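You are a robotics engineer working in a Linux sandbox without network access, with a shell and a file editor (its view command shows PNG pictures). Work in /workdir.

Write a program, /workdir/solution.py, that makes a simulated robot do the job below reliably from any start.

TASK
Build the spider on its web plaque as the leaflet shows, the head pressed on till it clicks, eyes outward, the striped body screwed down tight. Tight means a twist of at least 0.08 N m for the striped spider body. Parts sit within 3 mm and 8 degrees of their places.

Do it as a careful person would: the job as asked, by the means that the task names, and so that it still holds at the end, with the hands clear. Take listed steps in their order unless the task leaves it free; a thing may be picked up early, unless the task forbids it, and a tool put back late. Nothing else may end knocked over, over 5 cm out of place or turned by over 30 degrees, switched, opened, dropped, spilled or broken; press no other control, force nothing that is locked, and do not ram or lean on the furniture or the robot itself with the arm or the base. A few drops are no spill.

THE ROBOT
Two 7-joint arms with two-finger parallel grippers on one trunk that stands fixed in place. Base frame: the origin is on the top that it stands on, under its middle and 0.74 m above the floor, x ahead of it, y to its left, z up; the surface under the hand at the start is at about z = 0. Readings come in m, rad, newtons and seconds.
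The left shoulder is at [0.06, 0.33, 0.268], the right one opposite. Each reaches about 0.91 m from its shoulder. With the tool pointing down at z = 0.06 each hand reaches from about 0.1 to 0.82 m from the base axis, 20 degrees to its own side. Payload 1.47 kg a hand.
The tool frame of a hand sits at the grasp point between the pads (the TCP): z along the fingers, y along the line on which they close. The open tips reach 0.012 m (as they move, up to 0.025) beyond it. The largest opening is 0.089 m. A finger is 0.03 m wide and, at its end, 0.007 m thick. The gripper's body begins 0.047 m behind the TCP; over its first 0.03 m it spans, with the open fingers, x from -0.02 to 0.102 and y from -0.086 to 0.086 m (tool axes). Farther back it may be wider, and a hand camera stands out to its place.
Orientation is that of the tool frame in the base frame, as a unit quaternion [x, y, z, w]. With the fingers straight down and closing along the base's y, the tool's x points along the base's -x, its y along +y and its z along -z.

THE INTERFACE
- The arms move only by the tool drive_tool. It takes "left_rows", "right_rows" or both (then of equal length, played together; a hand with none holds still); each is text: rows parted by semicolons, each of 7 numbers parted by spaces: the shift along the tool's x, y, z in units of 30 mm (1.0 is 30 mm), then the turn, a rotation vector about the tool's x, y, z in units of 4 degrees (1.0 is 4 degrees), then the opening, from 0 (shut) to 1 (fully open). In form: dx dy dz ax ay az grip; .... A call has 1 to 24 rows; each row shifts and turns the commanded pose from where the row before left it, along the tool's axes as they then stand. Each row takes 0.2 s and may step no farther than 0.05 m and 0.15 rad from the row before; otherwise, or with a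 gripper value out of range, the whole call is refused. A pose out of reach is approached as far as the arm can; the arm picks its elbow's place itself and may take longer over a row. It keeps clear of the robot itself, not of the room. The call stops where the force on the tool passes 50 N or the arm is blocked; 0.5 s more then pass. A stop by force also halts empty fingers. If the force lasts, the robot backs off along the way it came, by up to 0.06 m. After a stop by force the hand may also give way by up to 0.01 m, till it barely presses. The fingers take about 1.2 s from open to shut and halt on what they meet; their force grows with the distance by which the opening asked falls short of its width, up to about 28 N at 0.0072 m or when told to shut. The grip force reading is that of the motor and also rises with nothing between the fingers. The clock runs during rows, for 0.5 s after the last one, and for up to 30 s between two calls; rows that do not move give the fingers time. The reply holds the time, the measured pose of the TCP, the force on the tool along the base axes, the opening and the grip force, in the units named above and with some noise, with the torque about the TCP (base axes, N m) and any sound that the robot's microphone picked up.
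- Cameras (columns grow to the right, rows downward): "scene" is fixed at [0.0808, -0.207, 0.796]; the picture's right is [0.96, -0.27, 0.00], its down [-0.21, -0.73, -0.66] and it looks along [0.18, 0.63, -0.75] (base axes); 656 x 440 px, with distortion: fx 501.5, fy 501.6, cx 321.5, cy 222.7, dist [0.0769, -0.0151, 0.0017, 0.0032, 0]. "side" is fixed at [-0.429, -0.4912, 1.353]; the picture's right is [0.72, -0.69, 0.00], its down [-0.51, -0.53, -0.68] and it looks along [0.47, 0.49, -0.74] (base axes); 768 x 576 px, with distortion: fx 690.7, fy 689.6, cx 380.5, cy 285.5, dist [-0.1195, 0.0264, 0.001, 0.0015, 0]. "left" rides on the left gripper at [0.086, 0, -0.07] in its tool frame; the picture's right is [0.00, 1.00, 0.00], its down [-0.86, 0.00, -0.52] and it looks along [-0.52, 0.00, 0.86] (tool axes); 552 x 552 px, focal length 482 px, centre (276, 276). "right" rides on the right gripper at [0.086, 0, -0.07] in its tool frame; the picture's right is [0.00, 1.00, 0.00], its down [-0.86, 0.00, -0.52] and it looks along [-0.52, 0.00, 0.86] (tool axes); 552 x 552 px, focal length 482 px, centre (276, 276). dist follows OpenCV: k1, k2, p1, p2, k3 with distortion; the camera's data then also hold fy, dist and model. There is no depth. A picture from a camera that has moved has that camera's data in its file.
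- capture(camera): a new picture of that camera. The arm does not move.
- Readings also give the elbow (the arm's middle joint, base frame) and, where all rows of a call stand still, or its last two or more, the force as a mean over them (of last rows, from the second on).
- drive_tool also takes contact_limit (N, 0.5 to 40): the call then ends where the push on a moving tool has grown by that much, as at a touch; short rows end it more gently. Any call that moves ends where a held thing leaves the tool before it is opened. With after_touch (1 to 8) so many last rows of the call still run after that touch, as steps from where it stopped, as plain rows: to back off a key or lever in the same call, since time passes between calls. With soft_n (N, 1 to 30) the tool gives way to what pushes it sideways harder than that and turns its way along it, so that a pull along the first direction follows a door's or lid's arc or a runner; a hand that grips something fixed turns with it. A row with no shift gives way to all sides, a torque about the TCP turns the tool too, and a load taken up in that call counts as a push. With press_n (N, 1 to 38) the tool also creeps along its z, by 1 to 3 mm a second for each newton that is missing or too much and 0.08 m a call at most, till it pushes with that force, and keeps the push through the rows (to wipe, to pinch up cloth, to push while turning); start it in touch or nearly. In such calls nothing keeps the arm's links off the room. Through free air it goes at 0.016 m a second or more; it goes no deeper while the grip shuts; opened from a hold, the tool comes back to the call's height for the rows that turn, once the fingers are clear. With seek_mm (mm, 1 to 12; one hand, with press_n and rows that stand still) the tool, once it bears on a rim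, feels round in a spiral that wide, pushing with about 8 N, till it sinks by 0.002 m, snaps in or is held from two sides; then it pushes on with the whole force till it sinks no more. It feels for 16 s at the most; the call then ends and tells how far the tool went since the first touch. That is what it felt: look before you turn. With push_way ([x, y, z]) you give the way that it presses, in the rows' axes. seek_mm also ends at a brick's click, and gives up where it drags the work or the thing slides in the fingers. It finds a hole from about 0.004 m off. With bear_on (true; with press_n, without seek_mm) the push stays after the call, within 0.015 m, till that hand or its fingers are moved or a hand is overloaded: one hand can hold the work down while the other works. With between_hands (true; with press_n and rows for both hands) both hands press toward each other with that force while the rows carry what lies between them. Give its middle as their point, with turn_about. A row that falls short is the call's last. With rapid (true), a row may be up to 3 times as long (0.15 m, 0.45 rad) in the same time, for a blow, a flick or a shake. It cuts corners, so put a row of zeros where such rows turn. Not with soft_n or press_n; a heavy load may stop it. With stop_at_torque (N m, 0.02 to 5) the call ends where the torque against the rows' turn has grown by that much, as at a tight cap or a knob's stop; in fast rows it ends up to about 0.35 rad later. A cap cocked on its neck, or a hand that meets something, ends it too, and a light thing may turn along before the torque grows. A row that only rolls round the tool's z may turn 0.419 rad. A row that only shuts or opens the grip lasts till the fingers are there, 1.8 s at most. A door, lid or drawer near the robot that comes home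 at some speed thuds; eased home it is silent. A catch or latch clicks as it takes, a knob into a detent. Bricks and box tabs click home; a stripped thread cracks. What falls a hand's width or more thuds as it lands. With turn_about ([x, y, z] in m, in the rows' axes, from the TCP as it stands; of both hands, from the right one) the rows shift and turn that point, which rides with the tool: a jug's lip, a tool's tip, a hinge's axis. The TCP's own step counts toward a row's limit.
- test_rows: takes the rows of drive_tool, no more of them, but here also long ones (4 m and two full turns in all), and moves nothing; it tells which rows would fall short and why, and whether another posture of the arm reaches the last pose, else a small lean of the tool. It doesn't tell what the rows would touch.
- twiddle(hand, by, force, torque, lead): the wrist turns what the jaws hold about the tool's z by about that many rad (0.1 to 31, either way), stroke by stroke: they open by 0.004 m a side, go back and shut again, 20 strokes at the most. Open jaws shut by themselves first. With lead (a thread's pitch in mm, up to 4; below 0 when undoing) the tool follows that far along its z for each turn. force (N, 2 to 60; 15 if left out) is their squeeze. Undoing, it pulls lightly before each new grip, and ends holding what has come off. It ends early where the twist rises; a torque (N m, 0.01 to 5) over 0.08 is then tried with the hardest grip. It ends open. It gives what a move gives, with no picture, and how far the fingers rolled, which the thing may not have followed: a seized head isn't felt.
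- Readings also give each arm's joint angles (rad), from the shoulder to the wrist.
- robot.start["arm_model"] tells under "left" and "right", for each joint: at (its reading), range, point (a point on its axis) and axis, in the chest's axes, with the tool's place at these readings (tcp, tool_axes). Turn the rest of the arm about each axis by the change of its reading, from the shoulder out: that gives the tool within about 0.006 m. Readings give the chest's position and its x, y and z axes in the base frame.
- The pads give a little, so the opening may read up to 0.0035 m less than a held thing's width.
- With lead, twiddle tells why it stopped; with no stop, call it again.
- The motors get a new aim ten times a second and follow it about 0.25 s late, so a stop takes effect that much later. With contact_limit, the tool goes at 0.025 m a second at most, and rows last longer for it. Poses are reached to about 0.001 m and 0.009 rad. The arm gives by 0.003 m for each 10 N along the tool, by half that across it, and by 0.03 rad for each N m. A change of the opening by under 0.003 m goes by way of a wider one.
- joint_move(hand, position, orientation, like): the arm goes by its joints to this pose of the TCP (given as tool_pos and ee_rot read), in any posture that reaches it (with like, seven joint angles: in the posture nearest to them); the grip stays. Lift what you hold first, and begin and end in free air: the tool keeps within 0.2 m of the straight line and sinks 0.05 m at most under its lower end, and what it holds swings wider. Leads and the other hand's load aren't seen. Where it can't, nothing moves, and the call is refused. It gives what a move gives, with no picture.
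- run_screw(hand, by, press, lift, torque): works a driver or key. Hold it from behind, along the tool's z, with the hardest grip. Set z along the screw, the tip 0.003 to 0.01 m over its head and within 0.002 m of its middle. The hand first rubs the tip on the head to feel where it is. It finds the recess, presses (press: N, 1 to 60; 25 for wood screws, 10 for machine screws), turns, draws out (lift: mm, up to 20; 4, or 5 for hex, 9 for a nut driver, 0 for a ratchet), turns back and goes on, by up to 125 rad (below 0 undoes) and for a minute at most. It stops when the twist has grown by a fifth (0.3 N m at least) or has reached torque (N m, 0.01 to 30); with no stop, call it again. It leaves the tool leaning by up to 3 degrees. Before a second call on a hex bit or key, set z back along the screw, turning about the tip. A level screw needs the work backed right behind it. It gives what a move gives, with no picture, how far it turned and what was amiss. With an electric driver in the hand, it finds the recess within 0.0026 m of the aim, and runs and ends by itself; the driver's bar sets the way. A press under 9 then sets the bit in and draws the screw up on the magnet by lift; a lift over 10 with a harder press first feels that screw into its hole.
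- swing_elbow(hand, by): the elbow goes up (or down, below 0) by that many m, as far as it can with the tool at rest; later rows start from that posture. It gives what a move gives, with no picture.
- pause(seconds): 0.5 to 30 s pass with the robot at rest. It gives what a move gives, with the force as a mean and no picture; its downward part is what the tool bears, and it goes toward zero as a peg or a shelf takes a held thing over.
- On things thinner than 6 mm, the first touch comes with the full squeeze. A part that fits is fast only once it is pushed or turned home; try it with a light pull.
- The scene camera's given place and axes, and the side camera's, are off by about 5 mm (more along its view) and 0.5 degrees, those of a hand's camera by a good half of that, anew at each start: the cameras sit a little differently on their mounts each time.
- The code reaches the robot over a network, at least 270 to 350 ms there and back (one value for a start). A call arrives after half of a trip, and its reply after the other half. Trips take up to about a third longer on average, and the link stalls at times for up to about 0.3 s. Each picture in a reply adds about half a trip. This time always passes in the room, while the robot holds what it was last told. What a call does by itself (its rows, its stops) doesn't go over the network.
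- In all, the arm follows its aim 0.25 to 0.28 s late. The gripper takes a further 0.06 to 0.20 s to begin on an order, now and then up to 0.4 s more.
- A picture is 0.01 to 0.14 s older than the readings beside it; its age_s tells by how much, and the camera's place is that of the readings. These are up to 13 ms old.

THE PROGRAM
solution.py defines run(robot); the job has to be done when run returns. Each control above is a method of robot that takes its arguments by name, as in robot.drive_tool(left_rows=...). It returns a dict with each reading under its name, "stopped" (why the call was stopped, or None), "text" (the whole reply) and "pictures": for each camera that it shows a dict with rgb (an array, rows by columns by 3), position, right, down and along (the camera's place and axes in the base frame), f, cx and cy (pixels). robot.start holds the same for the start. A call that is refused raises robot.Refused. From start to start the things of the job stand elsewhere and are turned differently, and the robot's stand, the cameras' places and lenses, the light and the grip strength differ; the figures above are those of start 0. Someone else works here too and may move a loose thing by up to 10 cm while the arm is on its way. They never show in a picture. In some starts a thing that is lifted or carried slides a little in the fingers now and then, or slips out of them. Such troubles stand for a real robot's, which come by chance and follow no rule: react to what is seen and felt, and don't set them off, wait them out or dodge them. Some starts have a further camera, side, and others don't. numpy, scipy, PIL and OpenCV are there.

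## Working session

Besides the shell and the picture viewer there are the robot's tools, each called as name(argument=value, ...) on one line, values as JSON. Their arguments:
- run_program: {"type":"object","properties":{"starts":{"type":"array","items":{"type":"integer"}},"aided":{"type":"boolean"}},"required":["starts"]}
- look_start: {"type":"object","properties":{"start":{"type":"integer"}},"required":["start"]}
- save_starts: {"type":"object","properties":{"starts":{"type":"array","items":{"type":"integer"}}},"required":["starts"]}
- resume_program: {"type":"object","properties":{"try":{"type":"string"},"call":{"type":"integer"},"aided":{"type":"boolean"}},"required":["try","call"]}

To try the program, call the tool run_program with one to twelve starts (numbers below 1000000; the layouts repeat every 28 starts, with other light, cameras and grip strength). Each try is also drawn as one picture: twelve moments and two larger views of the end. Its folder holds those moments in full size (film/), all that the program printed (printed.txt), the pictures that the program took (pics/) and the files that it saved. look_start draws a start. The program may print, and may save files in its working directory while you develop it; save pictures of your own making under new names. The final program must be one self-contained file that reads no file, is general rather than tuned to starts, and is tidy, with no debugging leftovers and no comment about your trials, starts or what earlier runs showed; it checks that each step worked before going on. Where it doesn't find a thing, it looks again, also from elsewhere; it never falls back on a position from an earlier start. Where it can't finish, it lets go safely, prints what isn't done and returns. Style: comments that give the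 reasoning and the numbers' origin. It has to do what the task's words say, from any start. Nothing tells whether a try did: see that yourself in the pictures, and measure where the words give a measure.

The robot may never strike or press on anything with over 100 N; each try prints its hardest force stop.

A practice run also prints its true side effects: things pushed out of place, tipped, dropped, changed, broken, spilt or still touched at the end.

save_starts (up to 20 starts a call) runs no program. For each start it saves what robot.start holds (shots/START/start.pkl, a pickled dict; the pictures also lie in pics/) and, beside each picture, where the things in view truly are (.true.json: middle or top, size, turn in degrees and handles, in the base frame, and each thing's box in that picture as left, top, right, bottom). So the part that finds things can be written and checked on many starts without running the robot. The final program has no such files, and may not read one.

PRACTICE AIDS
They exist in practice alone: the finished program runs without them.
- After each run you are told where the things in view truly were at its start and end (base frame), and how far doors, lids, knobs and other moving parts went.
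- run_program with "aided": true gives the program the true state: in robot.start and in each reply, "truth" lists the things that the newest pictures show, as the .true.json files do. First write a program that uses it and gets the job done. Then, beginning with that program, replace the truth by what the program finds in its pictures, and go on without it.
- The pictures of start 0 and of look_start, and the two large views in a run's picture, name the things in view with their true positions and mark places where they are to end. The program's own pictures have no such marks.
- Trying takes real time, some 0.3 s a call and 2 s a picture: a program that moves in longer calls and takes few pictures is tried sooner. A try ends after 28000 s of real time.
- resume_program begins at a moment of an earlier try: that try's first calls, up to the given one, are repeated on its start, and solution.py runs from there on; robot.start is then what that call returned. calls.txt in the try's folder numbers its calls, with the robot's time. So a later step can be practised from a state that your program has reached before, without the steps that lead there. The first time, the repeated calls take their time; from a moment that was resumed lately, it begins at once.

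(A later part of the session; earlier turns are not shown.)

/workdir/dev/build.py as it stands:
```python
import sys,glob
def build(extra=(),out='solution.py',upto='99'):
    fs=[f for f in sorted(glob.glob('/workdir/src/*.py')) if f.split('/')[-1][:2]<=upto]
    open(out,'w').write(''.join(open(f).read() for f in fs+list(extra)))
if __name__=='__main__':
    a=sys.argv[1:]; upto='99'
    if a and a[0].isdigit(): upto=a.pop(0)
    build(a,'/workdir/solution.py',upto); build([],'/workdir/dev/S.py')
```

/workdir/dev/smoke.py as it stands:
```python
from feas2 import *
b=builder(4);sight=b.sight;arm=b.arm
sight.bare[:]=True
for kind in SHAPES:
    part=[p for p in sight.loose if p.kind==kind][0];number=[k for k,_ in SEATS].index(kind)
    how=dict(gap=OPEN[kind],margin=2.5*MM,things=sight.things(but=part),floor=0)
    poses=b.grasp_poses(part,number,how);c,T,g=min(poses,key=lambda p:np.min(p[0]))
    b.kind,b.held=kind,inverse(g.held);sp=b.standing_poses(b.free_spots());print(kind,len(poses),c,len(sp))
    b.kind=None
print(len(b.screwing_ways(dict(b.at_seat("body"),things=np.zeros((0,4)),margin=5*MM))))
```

```bash
cd /workdir && python3 dev/build.py && python3 dev/smoke.py 2>&1 | tail -20; wc -l src/*.py; cat dev/x_drop2.py
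```

```text
short 272 [0.081 4.399] 72
long 111 [2.551 7.986] 72
head 31 [4.987 9.297] 216
body 678 [0.34  5.074] 72
3
    91 src/00_head.py
    22 src/01_log.py
   216 src/10_kin.py
   316 src/20_arm.py
   222 src/30_fit.py
   135 src/35_parts.py
   313 src/40_find.py
   306 src/50_sight.py
   112 src/60_grasp.py
   609 src/70_build.py
  2342 total


# ---- practice harness: drops the head and the body once each, and tips legs after the screwing
_put_on = Builder.put_on
_dropped = set()
def _dropping(self, number):
    if number in _dropped or number not in (0, BODY):
        return _put_on(self, number)
    _dropped.add(number)
    arm = self.arm
    rng = np.random.default_rng(int(abs(self.sight.correction[0, 3]) * 1e8) + number)
    for _ in range(20):
        f = rng.uniform(0.0, 0.9)
        at = (1 - f) * arm.tool[:3, 3] + f * self.sight.plaque[:3, 3]
        at[2] = 0.08 + 0.08 * f ** 0.5 + rng.uniform(-0.01, 0.01)
        T = shift(*at) @ spin(*rng.normal(0, .12, 2)) @ spin(z=heading(arm.tool) + np.pi) @ DOWN
        if arm.go([(0, T)], floor=0.03) is not None:
            break
    log("DROP", self.kind, at)
    arm.least_gap = -np.inf
    arm.opening = min(1.0, (arm.gap + 0.012) / FULL_GAP)
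    d = unit(np.r_[(self.sight.plaque[:3, 3] - at)[:2], 0]) @ arm.tool[:3, :3] * 0.4
    arm.drive([np.r_[d, 0, 0, 0, arm.opening]] * 4)
    raise Slipped("dropped")
Builder.put_on = _dropping
```

```bash
cd /workdir && cat src/70_build.py
```

```text
# ---------------------------------------------------------------------------------------------------------------
# The job
# ---------------------------------------------------------------------------------------------------------------

# A part is measured in the hand this high over its seat: lower down, the grey hub behind it would blur its outline.
HOVER = 0.05
# How far above its seat each part begins to enter, and the push that takes it home (the head clicks at about 14 N).
ENTRY = {"short": HUB_Z - WEB_Z, "long": HUB_Z - WEB_Z, "head": HUB_Z - WEB_Z, "body": STUD_Z - BOSS_Z}
PUSH = {"short": 6, "long": 6, "head": 20, "body": 5}
# The body drops over its stud till this much is left for the thread.  It is tightened to well over the 0.08 N m asked.
THREAD, TWIST = 4.5 * MM, 0.24
# The last turning goes in steps of this angle, under a push that keeps the plaque from turning on the table.  Much
# more of a push would make the pads of a weak grip slide down the body.
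NUDGE, HOLD_DOWN = 0.027, 14
# The job has some 25 steps when all goes well.  A part is given up after so many vain tries to take it.
MAX_STEPS, MAX_TRIES = 70, 9


def over(T):
    return [shift(z=HOVER) @ T]


def back_and_up(T):
    return [T @ shift(z=-HOVER), shift(z=HOVER) @ T]


def back_only(T):
    """Close by the column, there is just room to lift a part off the table and draw it out along the fingers."""
    return [shift(z=0.01) @ T @ shift(z=-0.04), shift(z=0.012) @ T]


class Builder:
    """The left arm builds the spider; the kit lies before it, mostly out of the right arm's reach."""

    def __init__(self, robot):
        self.room = Room()
        self.arm, self.idle = Arm(robot, "left", self.room), Arm(robot, "right", self.room)
        self.arm.other, self.idle.other = self.idle, self.arm
        self.sight = Sight(robot, self.arm, self.room)
        self.kind, self.held = None, None         # what is in the hand, and its pose in the tool frame
        self.refusals = 0                         # how often it would not go into its place when held as it is
        self.detours = 0                          # how often the present part has been put down and taken anew
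        self.lost = None                          # where a part was when it went missing
        self.turned = 0.0                         # how far the body has been turned
        self.clicked = self.legs_checked = self.tight = False

    # Holding

    def hold(self, kind, held):
        self.kind, self.held = kind, held
        self.arm.load = NOTHING if kind is None else SHAPES[kind].spheres_at(held)
        self.arm.least_gap = -np.inf if kind is None else 0.5 * self.arm.gap

    def let_go(self, gap):
        self.hold(None, None)
        self.arm.grip(gap)

    def measure_hold(self, view):
        """See how the part sits in the fingers: it may have turned as they shut, or slid since."""
        T, share = fit_held(self.kind, view, self.held)
        log("hold", self.kind, change_between(view.tool @ self.held, T, SHAPES[self.kind].pivot) * np.r_[[1000] * 3, [1 / DEG] * 3], share, self.arm.gap, view=view, kind=self.kind, T=T)
        if share < 0.3:
            self.refusals += 1
            raise Setback("it does not sit in the fingers as it should")
        self.hold(self.kind, inverse(view.tool) @ T)

    def rise(self):
        """Up from among the things on the table, or back along the fingers if there is no room above."""
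        arm = self.arm
        spheres = np.vstack([hand_spheres(arm.gap), arm.load])
        short = TRAVEL_FLOOR + 0.012 - (apply(arm.tool, spheres[:, :3])[:, 2] - spheres[:, 3]).min()
        if short > 0.005:
            ways = [shift(z=short) @ arm.tool, arm.tool @ shift(z=-short)]
            free = [T for T in ways if arm.clear_to(T, margin=0, things=NOTHING, floor=-1) is not None]
            arm.move((free or ways[1:])[0], step=0.015)

    # Taking a part

    def at_seat(self, kind):
        """How clearances are reckoned on the plaque.  The spheres stand 2 mm proud of the legs' flat sides."""
        return dict(gap=RELEASE[kind], margin=-3 * MM, things=self.sight.things(), load=NOTHING, floor=WEB_Z + 4 * MM)

    def seat_poses(self, number, held):
        """Tool poses that put a part that is held so into this seat; the body goes on any way round."""
        kind, seat = SEATS[number]
        return [(0, self.sight.plaque @ seat @ spin(z=a * DEG) @ inverse(held)) for a in range(0, 360, 30 if kind == "body" else 360)]

    def seat_strains(self, number, held):
        """The arm's strain at this seat with its wrist bent forward and backward; infinite where it cannot get there."""
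        arm, how, strains = self.arm, self.at_seat(SEATS[number][0]), [np.inf, np.inf]
        for k, only in enumerate(([0, np.inf], [np.inf, 0])):
            poses = [(np.array(only), T) for _, T in self.seat_poses(number, held)]
            for q, T in islice(arm.ways_in(poses, over, **how), 2):
                low = arm.clear_to(T, q, **how)
                if low is not None:       # a way that only just clears the column is gone if the part shifts a little
                    slack = arm.slack(low, how["gap"], 0, things=NOTHING, load=NOTHING, floor=-1)[0]
                    strains[k] = min(strains[k], strain(q)[0] + 400 * max(0.01 - slack, 0))
        return np.array(strains)

    def choose(self, kind):
        """A loose part of this kind whose pose is sure.  One that has fallen on the plaque comes first."""
        sight = self.sight
        for distance in (0.42, 0.3, 0.24, None):
            tried = []
            while True:
                parts = [p for p in sight.loose if p.kind == kind and p not in tried]
                if not parts or len(tried) == 6:
                    break
                part = max(parts, key=lambda p: min(p.share, 0.6) - 0.05 * len(p.failed)
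                           + 0.2 * (sight.on_plaque(p.centre) and p.share > LIKELY[kind])
                           - 0.05 * np.linalg.norm(p.centre - self.arm.tool[:3, 3]))
                likely = part.share > LIKELY[kind]
                if sight.examine(part):
                    return part
                tried.append(part)
                if likely and part not in sight.loose:
                    sight.search(part.centre, 0.36, radius=0.2)
            if distance:
                sight.tumbled.add(kind)
                sight.search(sight.plaque[:3, 3], distance)
        raise Trouble(f"no {NAMES[kind]} is to be found")

    def grasp_poses(self, part, number, how):
        """The tool poses at which a part might be taken, each with its cost and its grasp."""
        arm, kind, shape = self.arm, part.kind, SHAPES[part.kind]
        hand, things = hand_spheres(how["gap"]), how["things"]
        column = arm.chain.spheres(arm.q, hand)
        column = np.c_[column[0][0], column[1]][column[2] == 0]
        seat_costs, out = {}, []
        for grasp in GRASPS[kind] + ([] if kind in SOCKETS else plain_grasps(kind, part.T)):
            T = part.T @ grasp.at
            centres = apply(T, hand[:, :3])[None]
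            if (slant(T) > 66 * DEG or self.room.distance(centres, hand[:, 3], how["floor"]) < how["margin"]
                    or nearest(centres, hand[:, 3], column[:, :3], column[:, 3]) < SELF_MARGIN
                    or nearest(centres, hand[:, 3], things[:, :3], things[:, 3]) < how["margin"]):
                continue
            # If it cannot go straight to its seat, the part is stood up on a free spot and taken anew.
            rest = min([cost for cost, _ in islice(restings(kind, inverse(grasp.held)), 2)], default=30)
            after = np.full(2, DETOUR * (1 + self.detours) + rest)
            if grasp.direct and kind == SEATS[number][0]:
                key = grasp.held.round(6).tobytes()
                if key not in seat_costs:
                    seat_costs[key] = self.seat_strains(number, inverse(grasp.held))
                after = np.minimum(after, seat_costs[key] + 5 * slant(grasp.held))
            failures = sum(gap_between(T, other)[1] < 25 * DEG for other in part.failed)
            crowded = 8 * self.sight.clutter(T, how["gap"]) if slant(T) > 32 * DEG else 0
            out += [(grasp.cost + 4 * slant(T) + after + 6 * failures + crowded, T, grasp)] * int(failures < 3)
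        return out

    def fetch(self, part, number):
        """Take a part and lift it."""
        arm, sight, kind, shape = self.arm, self.sight, part.kind, SHAPES[part.kind]
        if len(part.failed) >= MAX_TRIES:
            raise Trouble(f"a {NAMES[kind]} cannot be taken from where it is")
        things = sight.things(but=part)
        for opening, margin, around in ((OPEN[kind], 2.5 * MM, back_and_up), (OPEN[kind] - 4 * MM, 0, back_only),
                                        (RELEASE[kind] + 3 * MM, -2 * MM, back_and_up)):
            floor = WEB_Z * sight.on_plaque(part.centre) + (1 if kind == "head" else 2.5) * MM - margin
            how = dict(gap=opening, margin=margin, things=things, floor=floor)
            poses = self.grasp_poses(part, number, how)
            if abs(arm.opening * FULL_GAP - opening) > MM:
                arm.grip(opening)
            T = arm.enter([p[:2] for p in poses], around, **how)
            if T is not None:
                break
        else:
            part.failed.append(np.eye(4))
            raise Setback("there is no way to it")
        cost, _, grasp = next(p for p in poses if p[1] is T)
        view = sight.look()
        seen, share = best_fit(kind, [view], [part.T], STANDING[kind] if lean(part.T) < 0.3 else [.002] * 3 + [.05] * 3, sight.mounted())
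        seen = grounded(kind, view, seen)
        log("fetch", kind, six(part.T), "cost", cost, "slant", slant(T) / DEG, "grasp", six(grasp.held), "q", arm.q, "change", six(inverse(part.T) @ seen), share, view=view, kind=kind, T=seen)
        if share < 0.35:
            part.failed.append(T)
            raise Setback("it is not where it was")
        part.T, T = seen, seen @ grasp.at
        part.failed.append(T)
        if arm.move(T, step=0.01, contact_limit=5):
            arm.settle(T, within=1.2 * MM if grasp.cost < 6 else 0.5 * MM)
        if gap_between(arm.tool, T)[0] > 3.5 * MM:
            log("short", six(inverse(T) @ arm.tool))
            arm.move(around(arm.tool)[0])
            raise Setback("the fingers do not get to it")
        arm.grip(0)
        log("shut", arm.gap, six(inverse(T) @ arm.tool), arm.force)
        if not -3.5 * MM < arm.gap - grasp.width < 7 * MM + (grasp.width == 2 * KNEE_RADIUS) * 4 * MM:
            arm.grip(opening)
            arm.move(around(arm.tool)[0])
            raise Setback("the fingers missed it")
        sight.loose.remove(part)
        self.room.things = sight.things()
        self.hold(kind, shift(*(inverse(arm.tool) @ T)[:3, 3] * [1, 0, 1]) @ inverse(grasp.held))      # the pads centre it
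        self.refusals = 0 if grasp.direct and kind == SEATS[number][0] and arm.gap < grasp.width + 2.5 * MM else 2
        arm.move(around(arm.tool)[1], step=0.015)

    # Standing it up on the table

    def free_spots(self):
        """The best few bare places on the table, well clear of the robot's foot, the wall and the leaflet."""
        sight, things = self.sight, self.sight.things()
        room = np.minimum(ndimage.distance_transform_edt(ndimage.binary_closing(sight.bare)) * 0.005, 0.06)[::3, ::3].ravel()
        cells = TABLE[::3, ::3].reshape(-1, 3)
        room = np.minimum(room, np.linalg.norm(cells[:, None, :2] - things[:, :2], axis=2).min(1) - 0.01)
        room = np.minimum(room, np.linalg.norm(cells - sight.plaque[:3, 3], axis=1) - WEB_RADIUS)
        reach = np.linalg.norm((cells - SHOULDER["left"])[:, :2], axis=1)
        cramped = np.maximum.reduce([0.27 - reach, reach - 0.55, 0.085 - self.room.free(cells), 0.2 - np.linalg.norm(cells, axis=1),
                                     0.13 - (self.room.wall - cells[:, 1]), 0.1 - cells[:, 0], 0 * reach])
        cost = 150 * (0.06 - room) + 100 * cramped + 4 * np.linalg.norm(cells - sight.plaque[:3, 3], axis=1)
        spots = []
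        for i in np.argsort(cost):
            if room[i] > 0.025 and len(spots) < 6 and all(np.linalg.norm(cells[i] - c) > 0.05 for _, c in spots):
                spots.append((cost[i], cells[i]))
        return spots

    def standing_poses(self, spots, turns=range(0, 360, 30)):
        """Tool poses that stand the held part on these spots, or turn it as far toward upright as the hand can.

        A leg that would fall over sideways is laid down instead.  What cannot be stood up is left with its top
        pointing away from the arm: the hand can then take it from there and stand it up.
        """
        kind, now, out = self.kind, self.arm.tool @ self.held, []
        rests = list(restings(kind, self.held, self.arm.tool))
        if kind in SOCKETS:
            rests = [(cost, T) for cost, T in rests if abs(T[2, 1]) < 0.15]
            if lean(now) > 0.15:
                rests.append((15, on_table(kind, raised(now, now[:3, 1] * np.sign(now[2, 1])))))
        for (extra, T), (cost, spot), a in product(rests, spots, turns):
            there = shift(*spot) @ spin(z=a * DEG) @ T
            tool = there @ inverse(self.held)
            inward = 1 - there[:3, 2] @ unit((spot - SHOULDER["left"]) * [1, 1, 0])
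            crowded = 8 * self.sight.clutter(tool, OPEN[kind])
            out.append((cost + extra + 3 * lean(T) + 5 * inward * (lean(T) > 35 * DEG) + crowded, tool))
        return out

    def set_down(self):
        """Stand the held part on a free spot, from where it can be taken as it should."""
        arm, sight, kind = self.arm, self.sight, self.kind
        how = dict(gap=OPEN[kind], margin=-MM, things=sight.things(), load=NOTHING)
        spots = self.free_spots()
        for _ in range(3):
            T = arm.enter(self.standing_poses(spots), lambda T: back_and_up(T)[::-1], **how)
            if T is None:
                raise Setback("there is no room to put it down")
            spot = apply(T @ self.held, SHAPES[kind].pivot) * [1, 1, 0]
            self.refusals = 2
            try:
                self.measure_hold(sight.look())
            except Slipped:
                raise
            except Setback:
                pass                      # put down as it is, it can be looked at from all sides
            poses = sorted(self.standing_poses([(0, spot)], (0,)), key=lambda p: p[0])
            T = next((T for _, T in poses if arm.clear_to(T, **how) is not None), None)
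            if T is not None:
                break
        else:
            raise Setback("there is no room to put it down")
        arm.move(shift(z=0.012) @ T, step=0.015, contact_limit=5)
        arm.move(shift(z=-4 * MM) @ T, step=2 * MM, contact_limit=2)
        log("set down", kind, six(T @ self.held), six(inverse(T) @ arm.tool), arm.force)
        sight.loose.append(Part(kind, arm.tool @ self.held, 0.6))
        sight.tumbled |= {kind} if lean(arm.tool @ self.held) > 0.2 else set()
< truncated lines 266-304 >
...rm, sight, kind = self.arm, self.sight, self.kind
        home = self.line_up(number)
        self.refusals += 1
        down = dict(push_way=(home[:3, :3].T @ (0, 0, -1)).tolist())
        within = {"body": THREAD + 2.5 * MM, "head": 8 * MM}.get(kind, 4.5 * MM)     # the head first rests on its catch

        def height():
            return arm.tool[2, 3] - home[2, 3]

        log("lined up", kind, six(inverse(home) @ arm.tool))
        for _ in range(3):                # pressing lightly, the hand comes down by about 1.2 mm a row
            arm.drive(arm.still(15), press_n=3, **down)
            if arm.force[2] > 1.5 or height() < within:
                break
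        log("lowered", height() * 1000, arm.force)
        if height() > within:
            arm.drive(arm.still(3), press_n=4, seek_mm=3, **down)
            log("sought", height() * 1000, arm.force)
        clicked = False
        if height() < ENTRY[kind] - 3 * MM:
            for push in (PUSH[kind], 30) if kind == "head" else (PUSH[kind],):
                clicked = clicked or "heard: snap" in arm.drive(arm.still(6), press_n=push, **down)["text"]
                log("pushed", height() * 1000, arm.force, clicked)
        if height() > within or kind == "head" and not clicked and height() > 0.5 * MM:
            raise Setback("it does not go home")
        sight.seated.append(number)
        self.detours = 0
        self.let_go(RELEASE[kind])
        arm.move(shift(z=HOVER) @ arm.tool, step=0.01)
        if kind == "head":
            self.clicked = clicked
            self.straighten()
        elif kind != "body":
            self.check(sight.look(), [number])

    def seat_error(self, view, number):
        """How far the part is off this seat, along and about its own axes, and the share of its outline that fits."""
        sight, (kind, seat) = self.sight, SEATS[number]
        if view is None or not sight.track_plaque(view):
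            view = sight.locate_plaque()
        others = [m for i, m in zip(sight.seated, sight.mounted()) if i != number]
        guesses = [sight.plaque @ seat @ spin(z=a * DEG) for a in ((0, -9, 9) if kind == "head" else (0,))]
        T, share = best_fit(kind, [view], guesses, [.0015] * 3 + [.03, .03, .1], others)
        off = change_between(sight.plaque @ seat, T, SHAPES[kind].pivot)
        log("check", number, off * np.r_[[1000] * 3, [1 / DEG] * 3], share, view=view, kind=kind, T=T)
        return off, share

    def check(self, view, numbers):
        """See that these parts sit in their places.  Any that do not, and that can come off, count as loose again."""
        sight = self.sight
        for number in numbers:
            kind, seat = SEATS[number]
            for attempt in range(3):
                place = sight.plaque @ seat @ shift(*SHAPES[kind].pivot)
                own = sight.look_at(place[:3, 3], 0.2, (heading(place) + 0.3 + 1.9 * attempt,)) if attempt else view
                off, share = self.seat_error(own, number)
                # A little inside the 3 mm and 8 degrees that are allowed.
                if share > 0.4 and np.linalg.norm(off[:3]) < 2.6 * MM and np.linalg.norm(off[3:]) < 7 * DEG:
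                    break
            else:
                if BODY in sight.seated:
                    raise Trouble(f"the {NAMES[kind]} does not sit in its place")
                if kind != "head" or not self.clicked:
                    sight.seated.remove(number)
                    self.lost = place[:3, 3]

    def straighten(self):
        """See that the head's eyes look outward.  It has play on its peg, so it can be turned where it sits."""
        arm, sight = self.arm, self.sight
        for _ in range(3):
            seat = sight.plaque @ HEAD_SEAT
            view = sight.look_at(apply(seat, SHAPES["head"].pivot), 0.18, (heading(seat) + np.pi,))
            off, share = self.seat_error(view, 0)
            if share < 0.4 or abs(off[5]) < 4 * DEG or not self.clicked:
                break
            crooked = sight.plaque @ HEAD_SEAT @ spin(z=off[5])
            poses = [(4 * slant(T), T) for T in (crooked @ grasp.at for grasp in GRASPS["head"] if grasp.direct)]
            T = arm.enter(poses, over, **self.at_seat("head"))
            if T is None:
                break
            if arm.move(T, step=0.01, contact_limit=4):
                arm.settle(T)
                arm.grip(0)
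                arm.move(crooked @ spin(z=-off[5]) @ inverse(crooked) @ arm.aim)
                log("straightened", off[5] / DEG, arm.gap, arm.force, arm.read("ft_torque"))
                arm.grip(RELEASE["head"])
            arm.move(shift(z=HOVER) @ arm.tool, step=0.01)
        self.check(view, [0])

    # Screwing the body down

    def screwed(self, T, angle):
        """The pose T turned about the stud, clockwise as seen from above."""
        stud = shift(*apply(self.sight.plaque, BODY_SEAT[:3, 3]))
        return stud @ spin(z=-angle) @ inverse(stud) @ T

    def turning_room(self, way, how, q=None):
        """How far the hand can turn this way about the stud, from the posture q or from here."""
        q = self.arm.q if q is None else q
        T, angle = shift(*self.arm.bias) @ self.arm.chain.tool(q), 0.0
        while angle < 4.7:
            q = self.arm.clear_to(self.screwed(T, way * (angle + 0.3)), q, **how)
            if q is None or abs(q[6]) > JOINT_HIGH[6] - 0.15 or joint_room(q)[0] < 0.1:
                break
            angle += 0.3
        return angle

    def turn(self, pitch, angle, step, rest=0, **how):
        """Turn the hand, which is round the body, about the stud; then rest for some rows.  True if it ran to its end."""
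        T, count = self.around_body(0, pitch), max(int(np.ceil(abs(angle) / step - 1e-6)), 1)
        D = inverse(T) @ self.screwed(T, angle / count)
        rows = [np.r_[D[:3, 3] / ROW_SHIFT, turn_of(D) / ROW_TURN, self.arm.opening]] * count + self.arm.still(rest)
        if "press_n" in how:
            how["push_way"] = (-T[2, :3]).tolist()
        for first in range(0, len(rows), 24):
            self.arm.drive(rows[first:first + 24], **how)
            if self.arm.halted:
                return False
        return True

    def twist(self):
        """The torque about the stud with which the body resists."""
        lever = self.arm.tool[:3, 3] - self.sight.plaque[:3, 3]
        return self.arm.read("ft_torque")[2] + np.cross(lever * [1, 1, 0], self.arm.force)[2]

    def tighten(self, pitch, room):
        """Turn on in small steps till the wrist's sensor reads the full twist twice.  True if it does.

        A stop by torque does not do for the end, as the hand then turns back a little.
        """
        arm, readings = self.arm, [0.0]
        for _ in range(int(min(room, 0.9) / NUDGE)):
            self.turn(pitch, NUDGE * (readings[-1] < TWIST), NUDGE, rest=2, press_n=HOLD_DOWN)
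            readings.append(self.twist())
            log("tighten", readings[-1], arm.read("ft_torque"), arm.force, arm.q[6], arm.tool[2, 3])
            if arm.tool[2, 3] < self.around_body(0, pitch)[2, 3] - 5 * MM:
                break                     # the fingers have slid down toward the legs, and have to take hold anew
            if readings[-2] >= TWIST and readings[-1] > 0.7 * TWIST:
                return True
        return False

    def around_body(self, yaw, pitch):
        """The tool's pose with the fingers round the body, when that is halfway down its thread."""
        middle = self.sight.plaque @ BODY_SEAT @ shift(z=THREAD / 2 + SHAPES["body"].pivot[2])
        return middle @ spin(z=yaw) @ spin(y=pitch) @ shift(z=RISE["body"]) @ DOWN

    def screwing_ways(self, how):
        """Postures over the body from which it can be turned in long strokes, the best first, each with its pitch.

        Near the column, the elbow cannot bend enough for an upright hand; it then has to lean.
        """
        arm, ways = self.arm, []
        for pitch in np.array([0, 12, -12, 24, -24]) * DEG:
            poses = [(0, self.around_body(a * DEG, pitch)) for a in range(0, 360, 30)]
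            for q, T in islice(arm.ways_in(poses, over, **how), 3):
                low = arm.clear_to(T, q, **how)
                room = 0 if low is None else sum(self.turning_room(way, how, low) for way in (-1, 1))
                ways += [(min(room, 3) - 2 * abs(pitch) - 0.2 * strain(q)[0], q, pitch)] * (room > 0.8)
            if max([way[0] for way in ways], default=0) > 2.6:
                break
        return [way[1:] for way in sorted(ways, key=lambda way: -way[0])]

    def strokes(self, pitch, how):
        """Turn the body stroke by stroke, pressing so that the plaque stays put, till the twist rises."""
        arm, sight = self.arm, self.sight

        def around_body():
            return self.around_body(heading(inverse(sight.plaque) @ arm.tool) + np.pi, pitch)

        if not arm.move(around_body(), step=0.01, contact_limit=5):
            raise Setback("the fingers do not get round the body")
        while not self.tight:
            if self.turned > 45:          # the thread has three turns, which is 19 rad
                raise Trouble("the body does not get tight")
            self.turn(pitch, -self.turning_room(-1, how), 0.14)
            if not sight.track_plaque(sight.look()):
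                raise Setback("the plaque is not where it was")
            arm.settle(around_body())
            stroke = self.turning_room(1, how)
            if stroke < 0.5:
                raise Setback("there is no room to turn the hand")
            arm.grip(0)
            if abs(arm.gap - WIDTH["body"]) > 5 * MM:
                raise Trouble("the body is not on its stud")
            self.turned += stroke
            # Slow rows, as a stop takes effect a quarter of a second late.
            if not self.turn(pitch, stroke, 0.1, press_n=0.7 * HOLD_DOWN, stop_at_torque=0.55 * TWIST):
                self.tight = self.tighten(pitch, self.turning_room(1, how))
            log("stroke", stroke, pitch, self.twist(), arm.force, arm.tool[:3, 3], arm.q)
            # Once it lets go the hand springs down by some mm, and there wide fingers would push the knees outward.
            arm.grip(WIDTH["body"] + 4 * MM)
            arm.settle(around_body(), tries=1)
            arm.grip(RELEASE["body"])

    def screw(self):
        """Screw the body down tight."""
        arm, sight = self.arm, self.sight
        how = dict(self.at_seat("body"), things=NOTHING, margin=5 * MM)
        arm.grip(OPEN["body"])
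        pitch = next((pitch for q, pitch in self.screwing_ways(how) if arm.travel(q)), None)
        if pitch is None:
            raise Setback("there is no way to the body")
        if not sight.track_plaque(sight.look()):
            sight.locate_plaque()
            raise Setback("the plaque is not where it was")
        try:
            self.strokes(pitch, how)
        finally:
            arm.grip(RELEASE["body"])
            arm.move(shift(z=HOVER) @ arm.tool, step=0.01)

    def press_home(self, number):
        """Push a leg back into its socket by the knee, with the fingers shut."""
        arm, (kind, seat) = self.arm, SEATS[number]
        arm.grip(0)
        # The tips stop 4 mm short of the knee's top.
        short = shift(z=RISE[kind] - fingertip(0) - KNEE_RADIUS - 4 * MM)
        poses = [self.sight.plaque @ seat @ grasp.held @ short for grasp in GRASPS[kind] if grasp.direct]
        T = arm.enter([(4 * slant(T), T) for T in poses], over, **dict(self.at_seat(kind), gap=0))
        if T is not None:
            arm.move(T, step=0.01, contact_limit=3)
            arm.drive(arm.still(12), press_n=10, push_way=(-T[2, :3]).tolist())
            log("pressed home", number, six(inverse(T) @ arm.tool), arm.force)
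            arm.move(shift(z=HOVER) @ arm.tool, step=0.01)

    def finish(self):
        """Press home any leg that the turning fingers have tipped, and see that everything sits in its place."""
        for _ in range(2):
            view = self.sight.locate_plaque()
            tipped = [n for n in range(1, BODY) if np.linalg.norm(self.seat_error(view, n)[0][:3]) > 1.8 * MM]
            if not tipped:
                break
            for number in tipped:
                self.press_home(number)
        else:
            view = self.sight.locate_plaque()
        self.check(view, list(self.sight.seated))

    # The order of things

    def step(self):
        """Do what comes next.  True once the job is done."""
        sight = self.sight
        number = next((i for i in range(len(SEATS)) if i not in sight.seated), None)
        if self.lost is not None:
            near, self.lost = self.lost, None
            self.arm.grip(OPEN["short"])
            sight.search(near, 0.3, radius=0.35)
        elif self.tight:
            self.finish()
            return True
        elif number is None:
            self.screw()
        elif self.kind is None:
            if number == BODY and not self.legs_checked:      # the body will lock the legs in
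                self.check(sight.locate_plaque(), list(sight.seated))
                self.legs_checked = len(sight.seated) == BODY
            else:
                self.fetch(self.choose(SEATS[number][0]), number)
        elif self.refusals < 2 and self.kind == SEATS[number][0]:
            self.put_on(number)
        else:
            self.set_down()
        return False

    def build(self):
        self.idle.go([(0, shift(0.3, -0.33, 0.36) @ DOWN)])
        self.arm.grip(OPEN["short"])
        self.sight.survey()
        for _ in range(MAX_STEPS):
            try:
                self.rise()
                if self.step():
                    return
            except Slipped:
                log("SLIPPED", self.kind, self.arm.tool[:3, 3])
                self.lost = self.arm.tool[:3, 3]
                self.sight.tumbled.add(self.kind)
                self.hold(None, None)
            except Setback as why:
                log("SETBACK", why)
        raise Trouble("too much went wrong")

    def withdraw(self):
        """Put down whatever is in the hand, and take the hand clear."""
        try:
            if self.kind is not None:
                self.rise()
                self.set_down()
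        except Setback:
            self.arm.move(shift(z=-self.arm.tool[2, 3]) @ self.arm.tool, step=5 * MM, contact_limit=2)
            self.let_go(self.arm.gap + 0.012)
        if self.arm.opening == 0:
            self.let_go(self.arm.gap + 0.01)
        self.rise()


def run(robot):
    builder = Builder(robot)
    try:
        builder.build()
        print("The spider is built and its body is tight.")
    except (Trouble, robot.Refused) as why:
        missing = [NAMES[kind] for i, (kind, _) in enumerate(SEATS) if i not in builder.sight.seated]
        print(f"Not done: {why}.  Not in place: {', '.join(missing) or 'nothing'}.  The body is {'' if builder.tight else 'not '}tight.")
    builder.withdraw()
```

```bash
cd /workdir && sed -n 264,306p src/70_build.py; cat src/60_grasp.py
```

```text
        sight.loose.append(Part(kind, arm.tool @ self.held, 0.6))
        sight.tumbled |= {kind} if lean(arm.tool @ self.held) > 0.2 else set()
        self.detours += 1
        self.let_go(OPEN[kind])
        arm.move(arm.tool @ shift(z=-HOVER), step=0.015)

    # Putting it in its place

    def line_up(self, number):
        """Bring the held part just over its seat, going by where the camera sees both.  Gives the tool's pose at home."""
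        arm, sight, kind, shape = self.arm, self.sight, self.kind, SHAPES[self.kind]
        for _ in range(4):
            T = arm.enter(self.seat_poses(number, self.held), over, **self.at_seat(kind))
            if T is None:
                break
            seat = inverse(sight.plaque) @ T @ self.held
            view = sight.look()
            self.measure_hold(view)
            if not sight.track_plaque(view, [(shape, view.tool @ self.held)]):
                sight.locate_plaque((shape, self.held))
                continue
            T = sight.plaque @ seat @ inverse(self.held)
            if slant(T) > 40 * DEG:
                break
            if arm.clear_to(T, **self.at_seat(kind)) is None:
                continue
            if not arm.move(shift(z=ENTRY[kind] + 5 * MM) @ T, step=0.012, contact_limit=3):
                raise Setback("something is in the way")
            view = sight.look()
            if not sight.track_plaque(view, [(shape, view.tool @ self.held)]):
                self.rise()
                continue
            T = sight.plaque @ seat @ inverse(self.held)
            arm.settle(shift(z=ENTRY[kind] + 3 * MM) @ T)
            return T
        self.refusals = 2
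        raise Setback("it cannot be brought to its place when held so")

    def put_on(self, number):
        """Push the held part home; for the body, down to where its thread begins."""
        arm, sight, kind = self.arm, self.sight, self.kind
        home = self.line_up(number)
        self.refusals += 1


# ---------------------------------------------------------------------------------------------------------------
# Ways to hold the parts
# ---------------------------------------------------------------------------------------------------------------

# The opening to come down with, and the one to let go with between a part's neighbours.
OPEN = {"short": 30 * MM, "long": 30 * MM, "head": 44 * MM, "body": 72 * MM}
RELEASE = {"short": 19 * MM, "long": 19 * MM, "head": 36 * MM, "body": 64 * MM}
# The TCP stands so far above a part's pivot that the fingertips reach about 6 mm past it.
RISE = {"short": 18.5 * MM, "long": 18.5 * MM, "head": 17.5 * MM, "body": 16.5 * MM}
# What a detour by way of a free spot on the table costs, in the units of a posture's strain.
DETOUR = 7.0


class Grasp:
    """The tool's pose in a part's frame as the fingers come down (`at`) and once they have shut (`held`)."""

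    def __init__(self, cost, width, at, held=None, direct=False):
        self.cost, self.width, self.at, self.held = cost, width, at, at if held is None else held
        self.direct = direct              # whether the part can be put in its place when held so


def leg_grasps(kind):
    """By the knee's flat sides; failing that, by the hip.  A lying leg goes by the knee's round sides or an end."""
    knee, hip, out = shift(*SHAPES[kind].pivot), shift(z=HIP_Z), []
    # The pads are best 7 mm toward the foot, where the neighbouring legs are farther off.  A knee that lies on the
    # table can only be taken with their corners.
    pitches = range(-180, 180, 15)
    holds = [(1.0 * (off < 0), KNEE_WIDTH, knee, pitch, off, 0) for pitch in pitches for off in (7, -7)]
    holds += [(2.0 + (off < -5), BAR_WIDTH, hip, pitch, off, 0) for pitch in (0, -15, -30, -45) for off in (-5, -11)]
    holds += [(4.0, KNEE_WIDTH, knee, pitch, off, 3.5) for pitch in pitches for off in (11, -11) if abs(pitch) > 30]
    for (cost, width, centre, pitch, off, back), flip in product(holds, (0, 1)):  # unflipped, the camera sees the peg
        held = spin(y=pitch * DEG) @ shift(off * MM, 0, RISE[kind] + back * MM) @ spin(z=flip * np.pi) @ DOWN
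        # The pads square the light leg up as they shut; from a roll of 27 degrees they may hold it askew instead.
        # The thin hip also leaves room between the open pads to come in turned by 25 degrees about the upright.
        askew = [(0, 0, 0), (14, 0, 1.2), (27, 0, 3)] + [(0, 25, 3), (14, 25, 4.2), (-14, 25, 4.2)] * (centre is hip)
        for roll, yaw, extra in dict.fromkeys((s * roll, s * yaw, extra) for roll, yaw, extra in askew for s in (-1, 1)):
            at = centre @ spin(z=yaw * DEG) @ spin(x=roll * DEG) @ held
            direct = centre is knee and abs(pitch) <= 30 and abs(roll) < 20
            out.append(Grasp(cost + 1.5 * flip + extra, width, at, centre @ held, direct))
    for side, roll, skew, flip in product((-1, 1), (35, 45, 55), (0, -14, 14), (0, 1)):
        # Square to the line that halves the knee's bend, and with the tips just short of the bars.
        tips = spin(y=(6.5 + skew) * DEG) @ shift(0, -side * 3 * MM) @ spin(x=side * roll * DEG)
        at = knee @ tips @ shift(0, -side * 7 * MM, 22.5 * MM) @ spin(z=(side / 2 + flip) * np.pi) @ DOWN
        out.append(Grasp(6.0 + abs(skew) / 7, 2 * KNEE_RADIUS, at))
    along = SHAPES[kind].spheres[-2, :3] - SHAPES[kind].pivot                     # from the knee to the foot
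    shin = knee @ shift(*0.75 * along) @ spin(y=np.arctan2(-along[2], along[0]))
    peg = shift(z=-4 * MM) @ spin(y=np.pi / 2)
    for bar, side, flip in product((shin, peg), (-1, 1), (0, 1)):     # good only for laying it down another way round
        at = bar @ spin(x=side * np.pi / 2) @ shift(z=24.7 * MM) @ spin(z=flip * np.pi) @ DOWN
        out.append(Grasp(18.0 + (bar is peg), BAR_WIDTH, at))
    return out


def ball_grasps(kind):
    """Across the widest ring of the head or the body."""
    middle, out = shift(*SHAPES[kind].pivot), []
    for yaw, pitch, roll, off in product(range(0, 360, 30), range(-180, 180, 15), (0, -20, 20), (0, -7, 7)):
        held = middle @ spin(y=pitch * DEG) @ spin(x=roll * DEG) @ shift(off * MM, 0, RISE[kind]) @ DOWN
        at, cost = spin(z=yaw * DEG) @ held, abs(roll) / 15 + abs(off) / 7
        if kind == "body":                # it is the same all round
            out.append(Grasp(cost, WIDTH[kind], at, held, direct=roll == off == 0 and abs(pitch) <= 30))
        else:                             # by the cheeks, 2 mm off the hub; best with the camera before the eyes
            cost += {180: 0, 0: 2.5}.get(yaw, 1 if yaw % 180 in (30, 150) else 3)
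            direct = yaw % 180 == 0 and roll == 0 and abs(pitch) <= 15
            out.append(Grasp(cost, WIDTH[kind], shift(2 * MM) @ at, direct=direct))
    return out


def plain_grasps(kind, T):
    """From about straight above, across a ball that rests in the pose T: for when it has rolled against something."""
    shape, out = SHAPES[kind], []
    for yaw, pitch, off in product(range(0, 360, 15), (0, -12, 12), (0, -8, 8)):
        tool = shift(*apply(T, shape.pivot)) @ spin(z=yaw * DEG) @ spin(y=pitch * DEG) @ shift(off * MM, 0, RISE[kind]) @ DOWN
        across = apply(inverse(tool) @ T, shape.corners)[:, 1]
        out.append(Grasp(5 + abs(off) / 7, np.ptp(across), inverse(T) @ tool @ shift(y=(across.min() + across.max()) / 2)))
    return out


GRASPS = {kind: leg_grasps(kind) if kind in SOCKETS else ball_grasps(kind) for kind in SHAPES}


def slant(tool):
    """Angle between the fingers and straight down."""
    return np.pi - lean(tool)


def raised(T, axis, left=0.0):
    """T's rotation, turned by the shortest way till this axis (in the base frame) is only `left` off straight up."""
    angle = max(np.arccos(np.clip(axis[2], -1, 1)) - left, 0)
    return pose(turn=unit(np.cross(axis, (0, 0, 1)) + 1e-9 * T[:3, 1]) * angle) @ pose(turn=turn_of(T))


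def on_table(kind, T):
    """T shifted till the part touches the table, with its pivot over the origin."""
    return shift(*-apply(T, SHAPES[kind].pivot)[:2], -apply(T, SHAPES[kind].corners)[:, 2].min()) @ T


def restings(kind, held, tool=DOWN):
    """Poses in which the hand can leave a part on the table, with their costs: the most upright one first.

    Where the fingertips would touch the table before the part does, it has to be let go a little above it.
    """
    hand, now = hand_spheres(OPEN[kind]), tool @ held
    for left in np.arange(0, lean(now) + 10 * DEG, 10 * DEG):
        T = on_table(kind, raised(now, now[:3, 2], left))
        there = T @ inverse(held)
        fall = max((hand[:, 3] - apply(there, hand[:, :3])[:, 2]).max(), 0)
        if slant(there) < 69 * DEG and (fall < 3.5 * MM or slant(there) < 20 * DEG):
            # From a lean of 35 degrees the head still rights itself.
            yield 12 * max(lean(T) - 20 * DEG, 0) + 600 * fall, shift(z=fall) @ T
```

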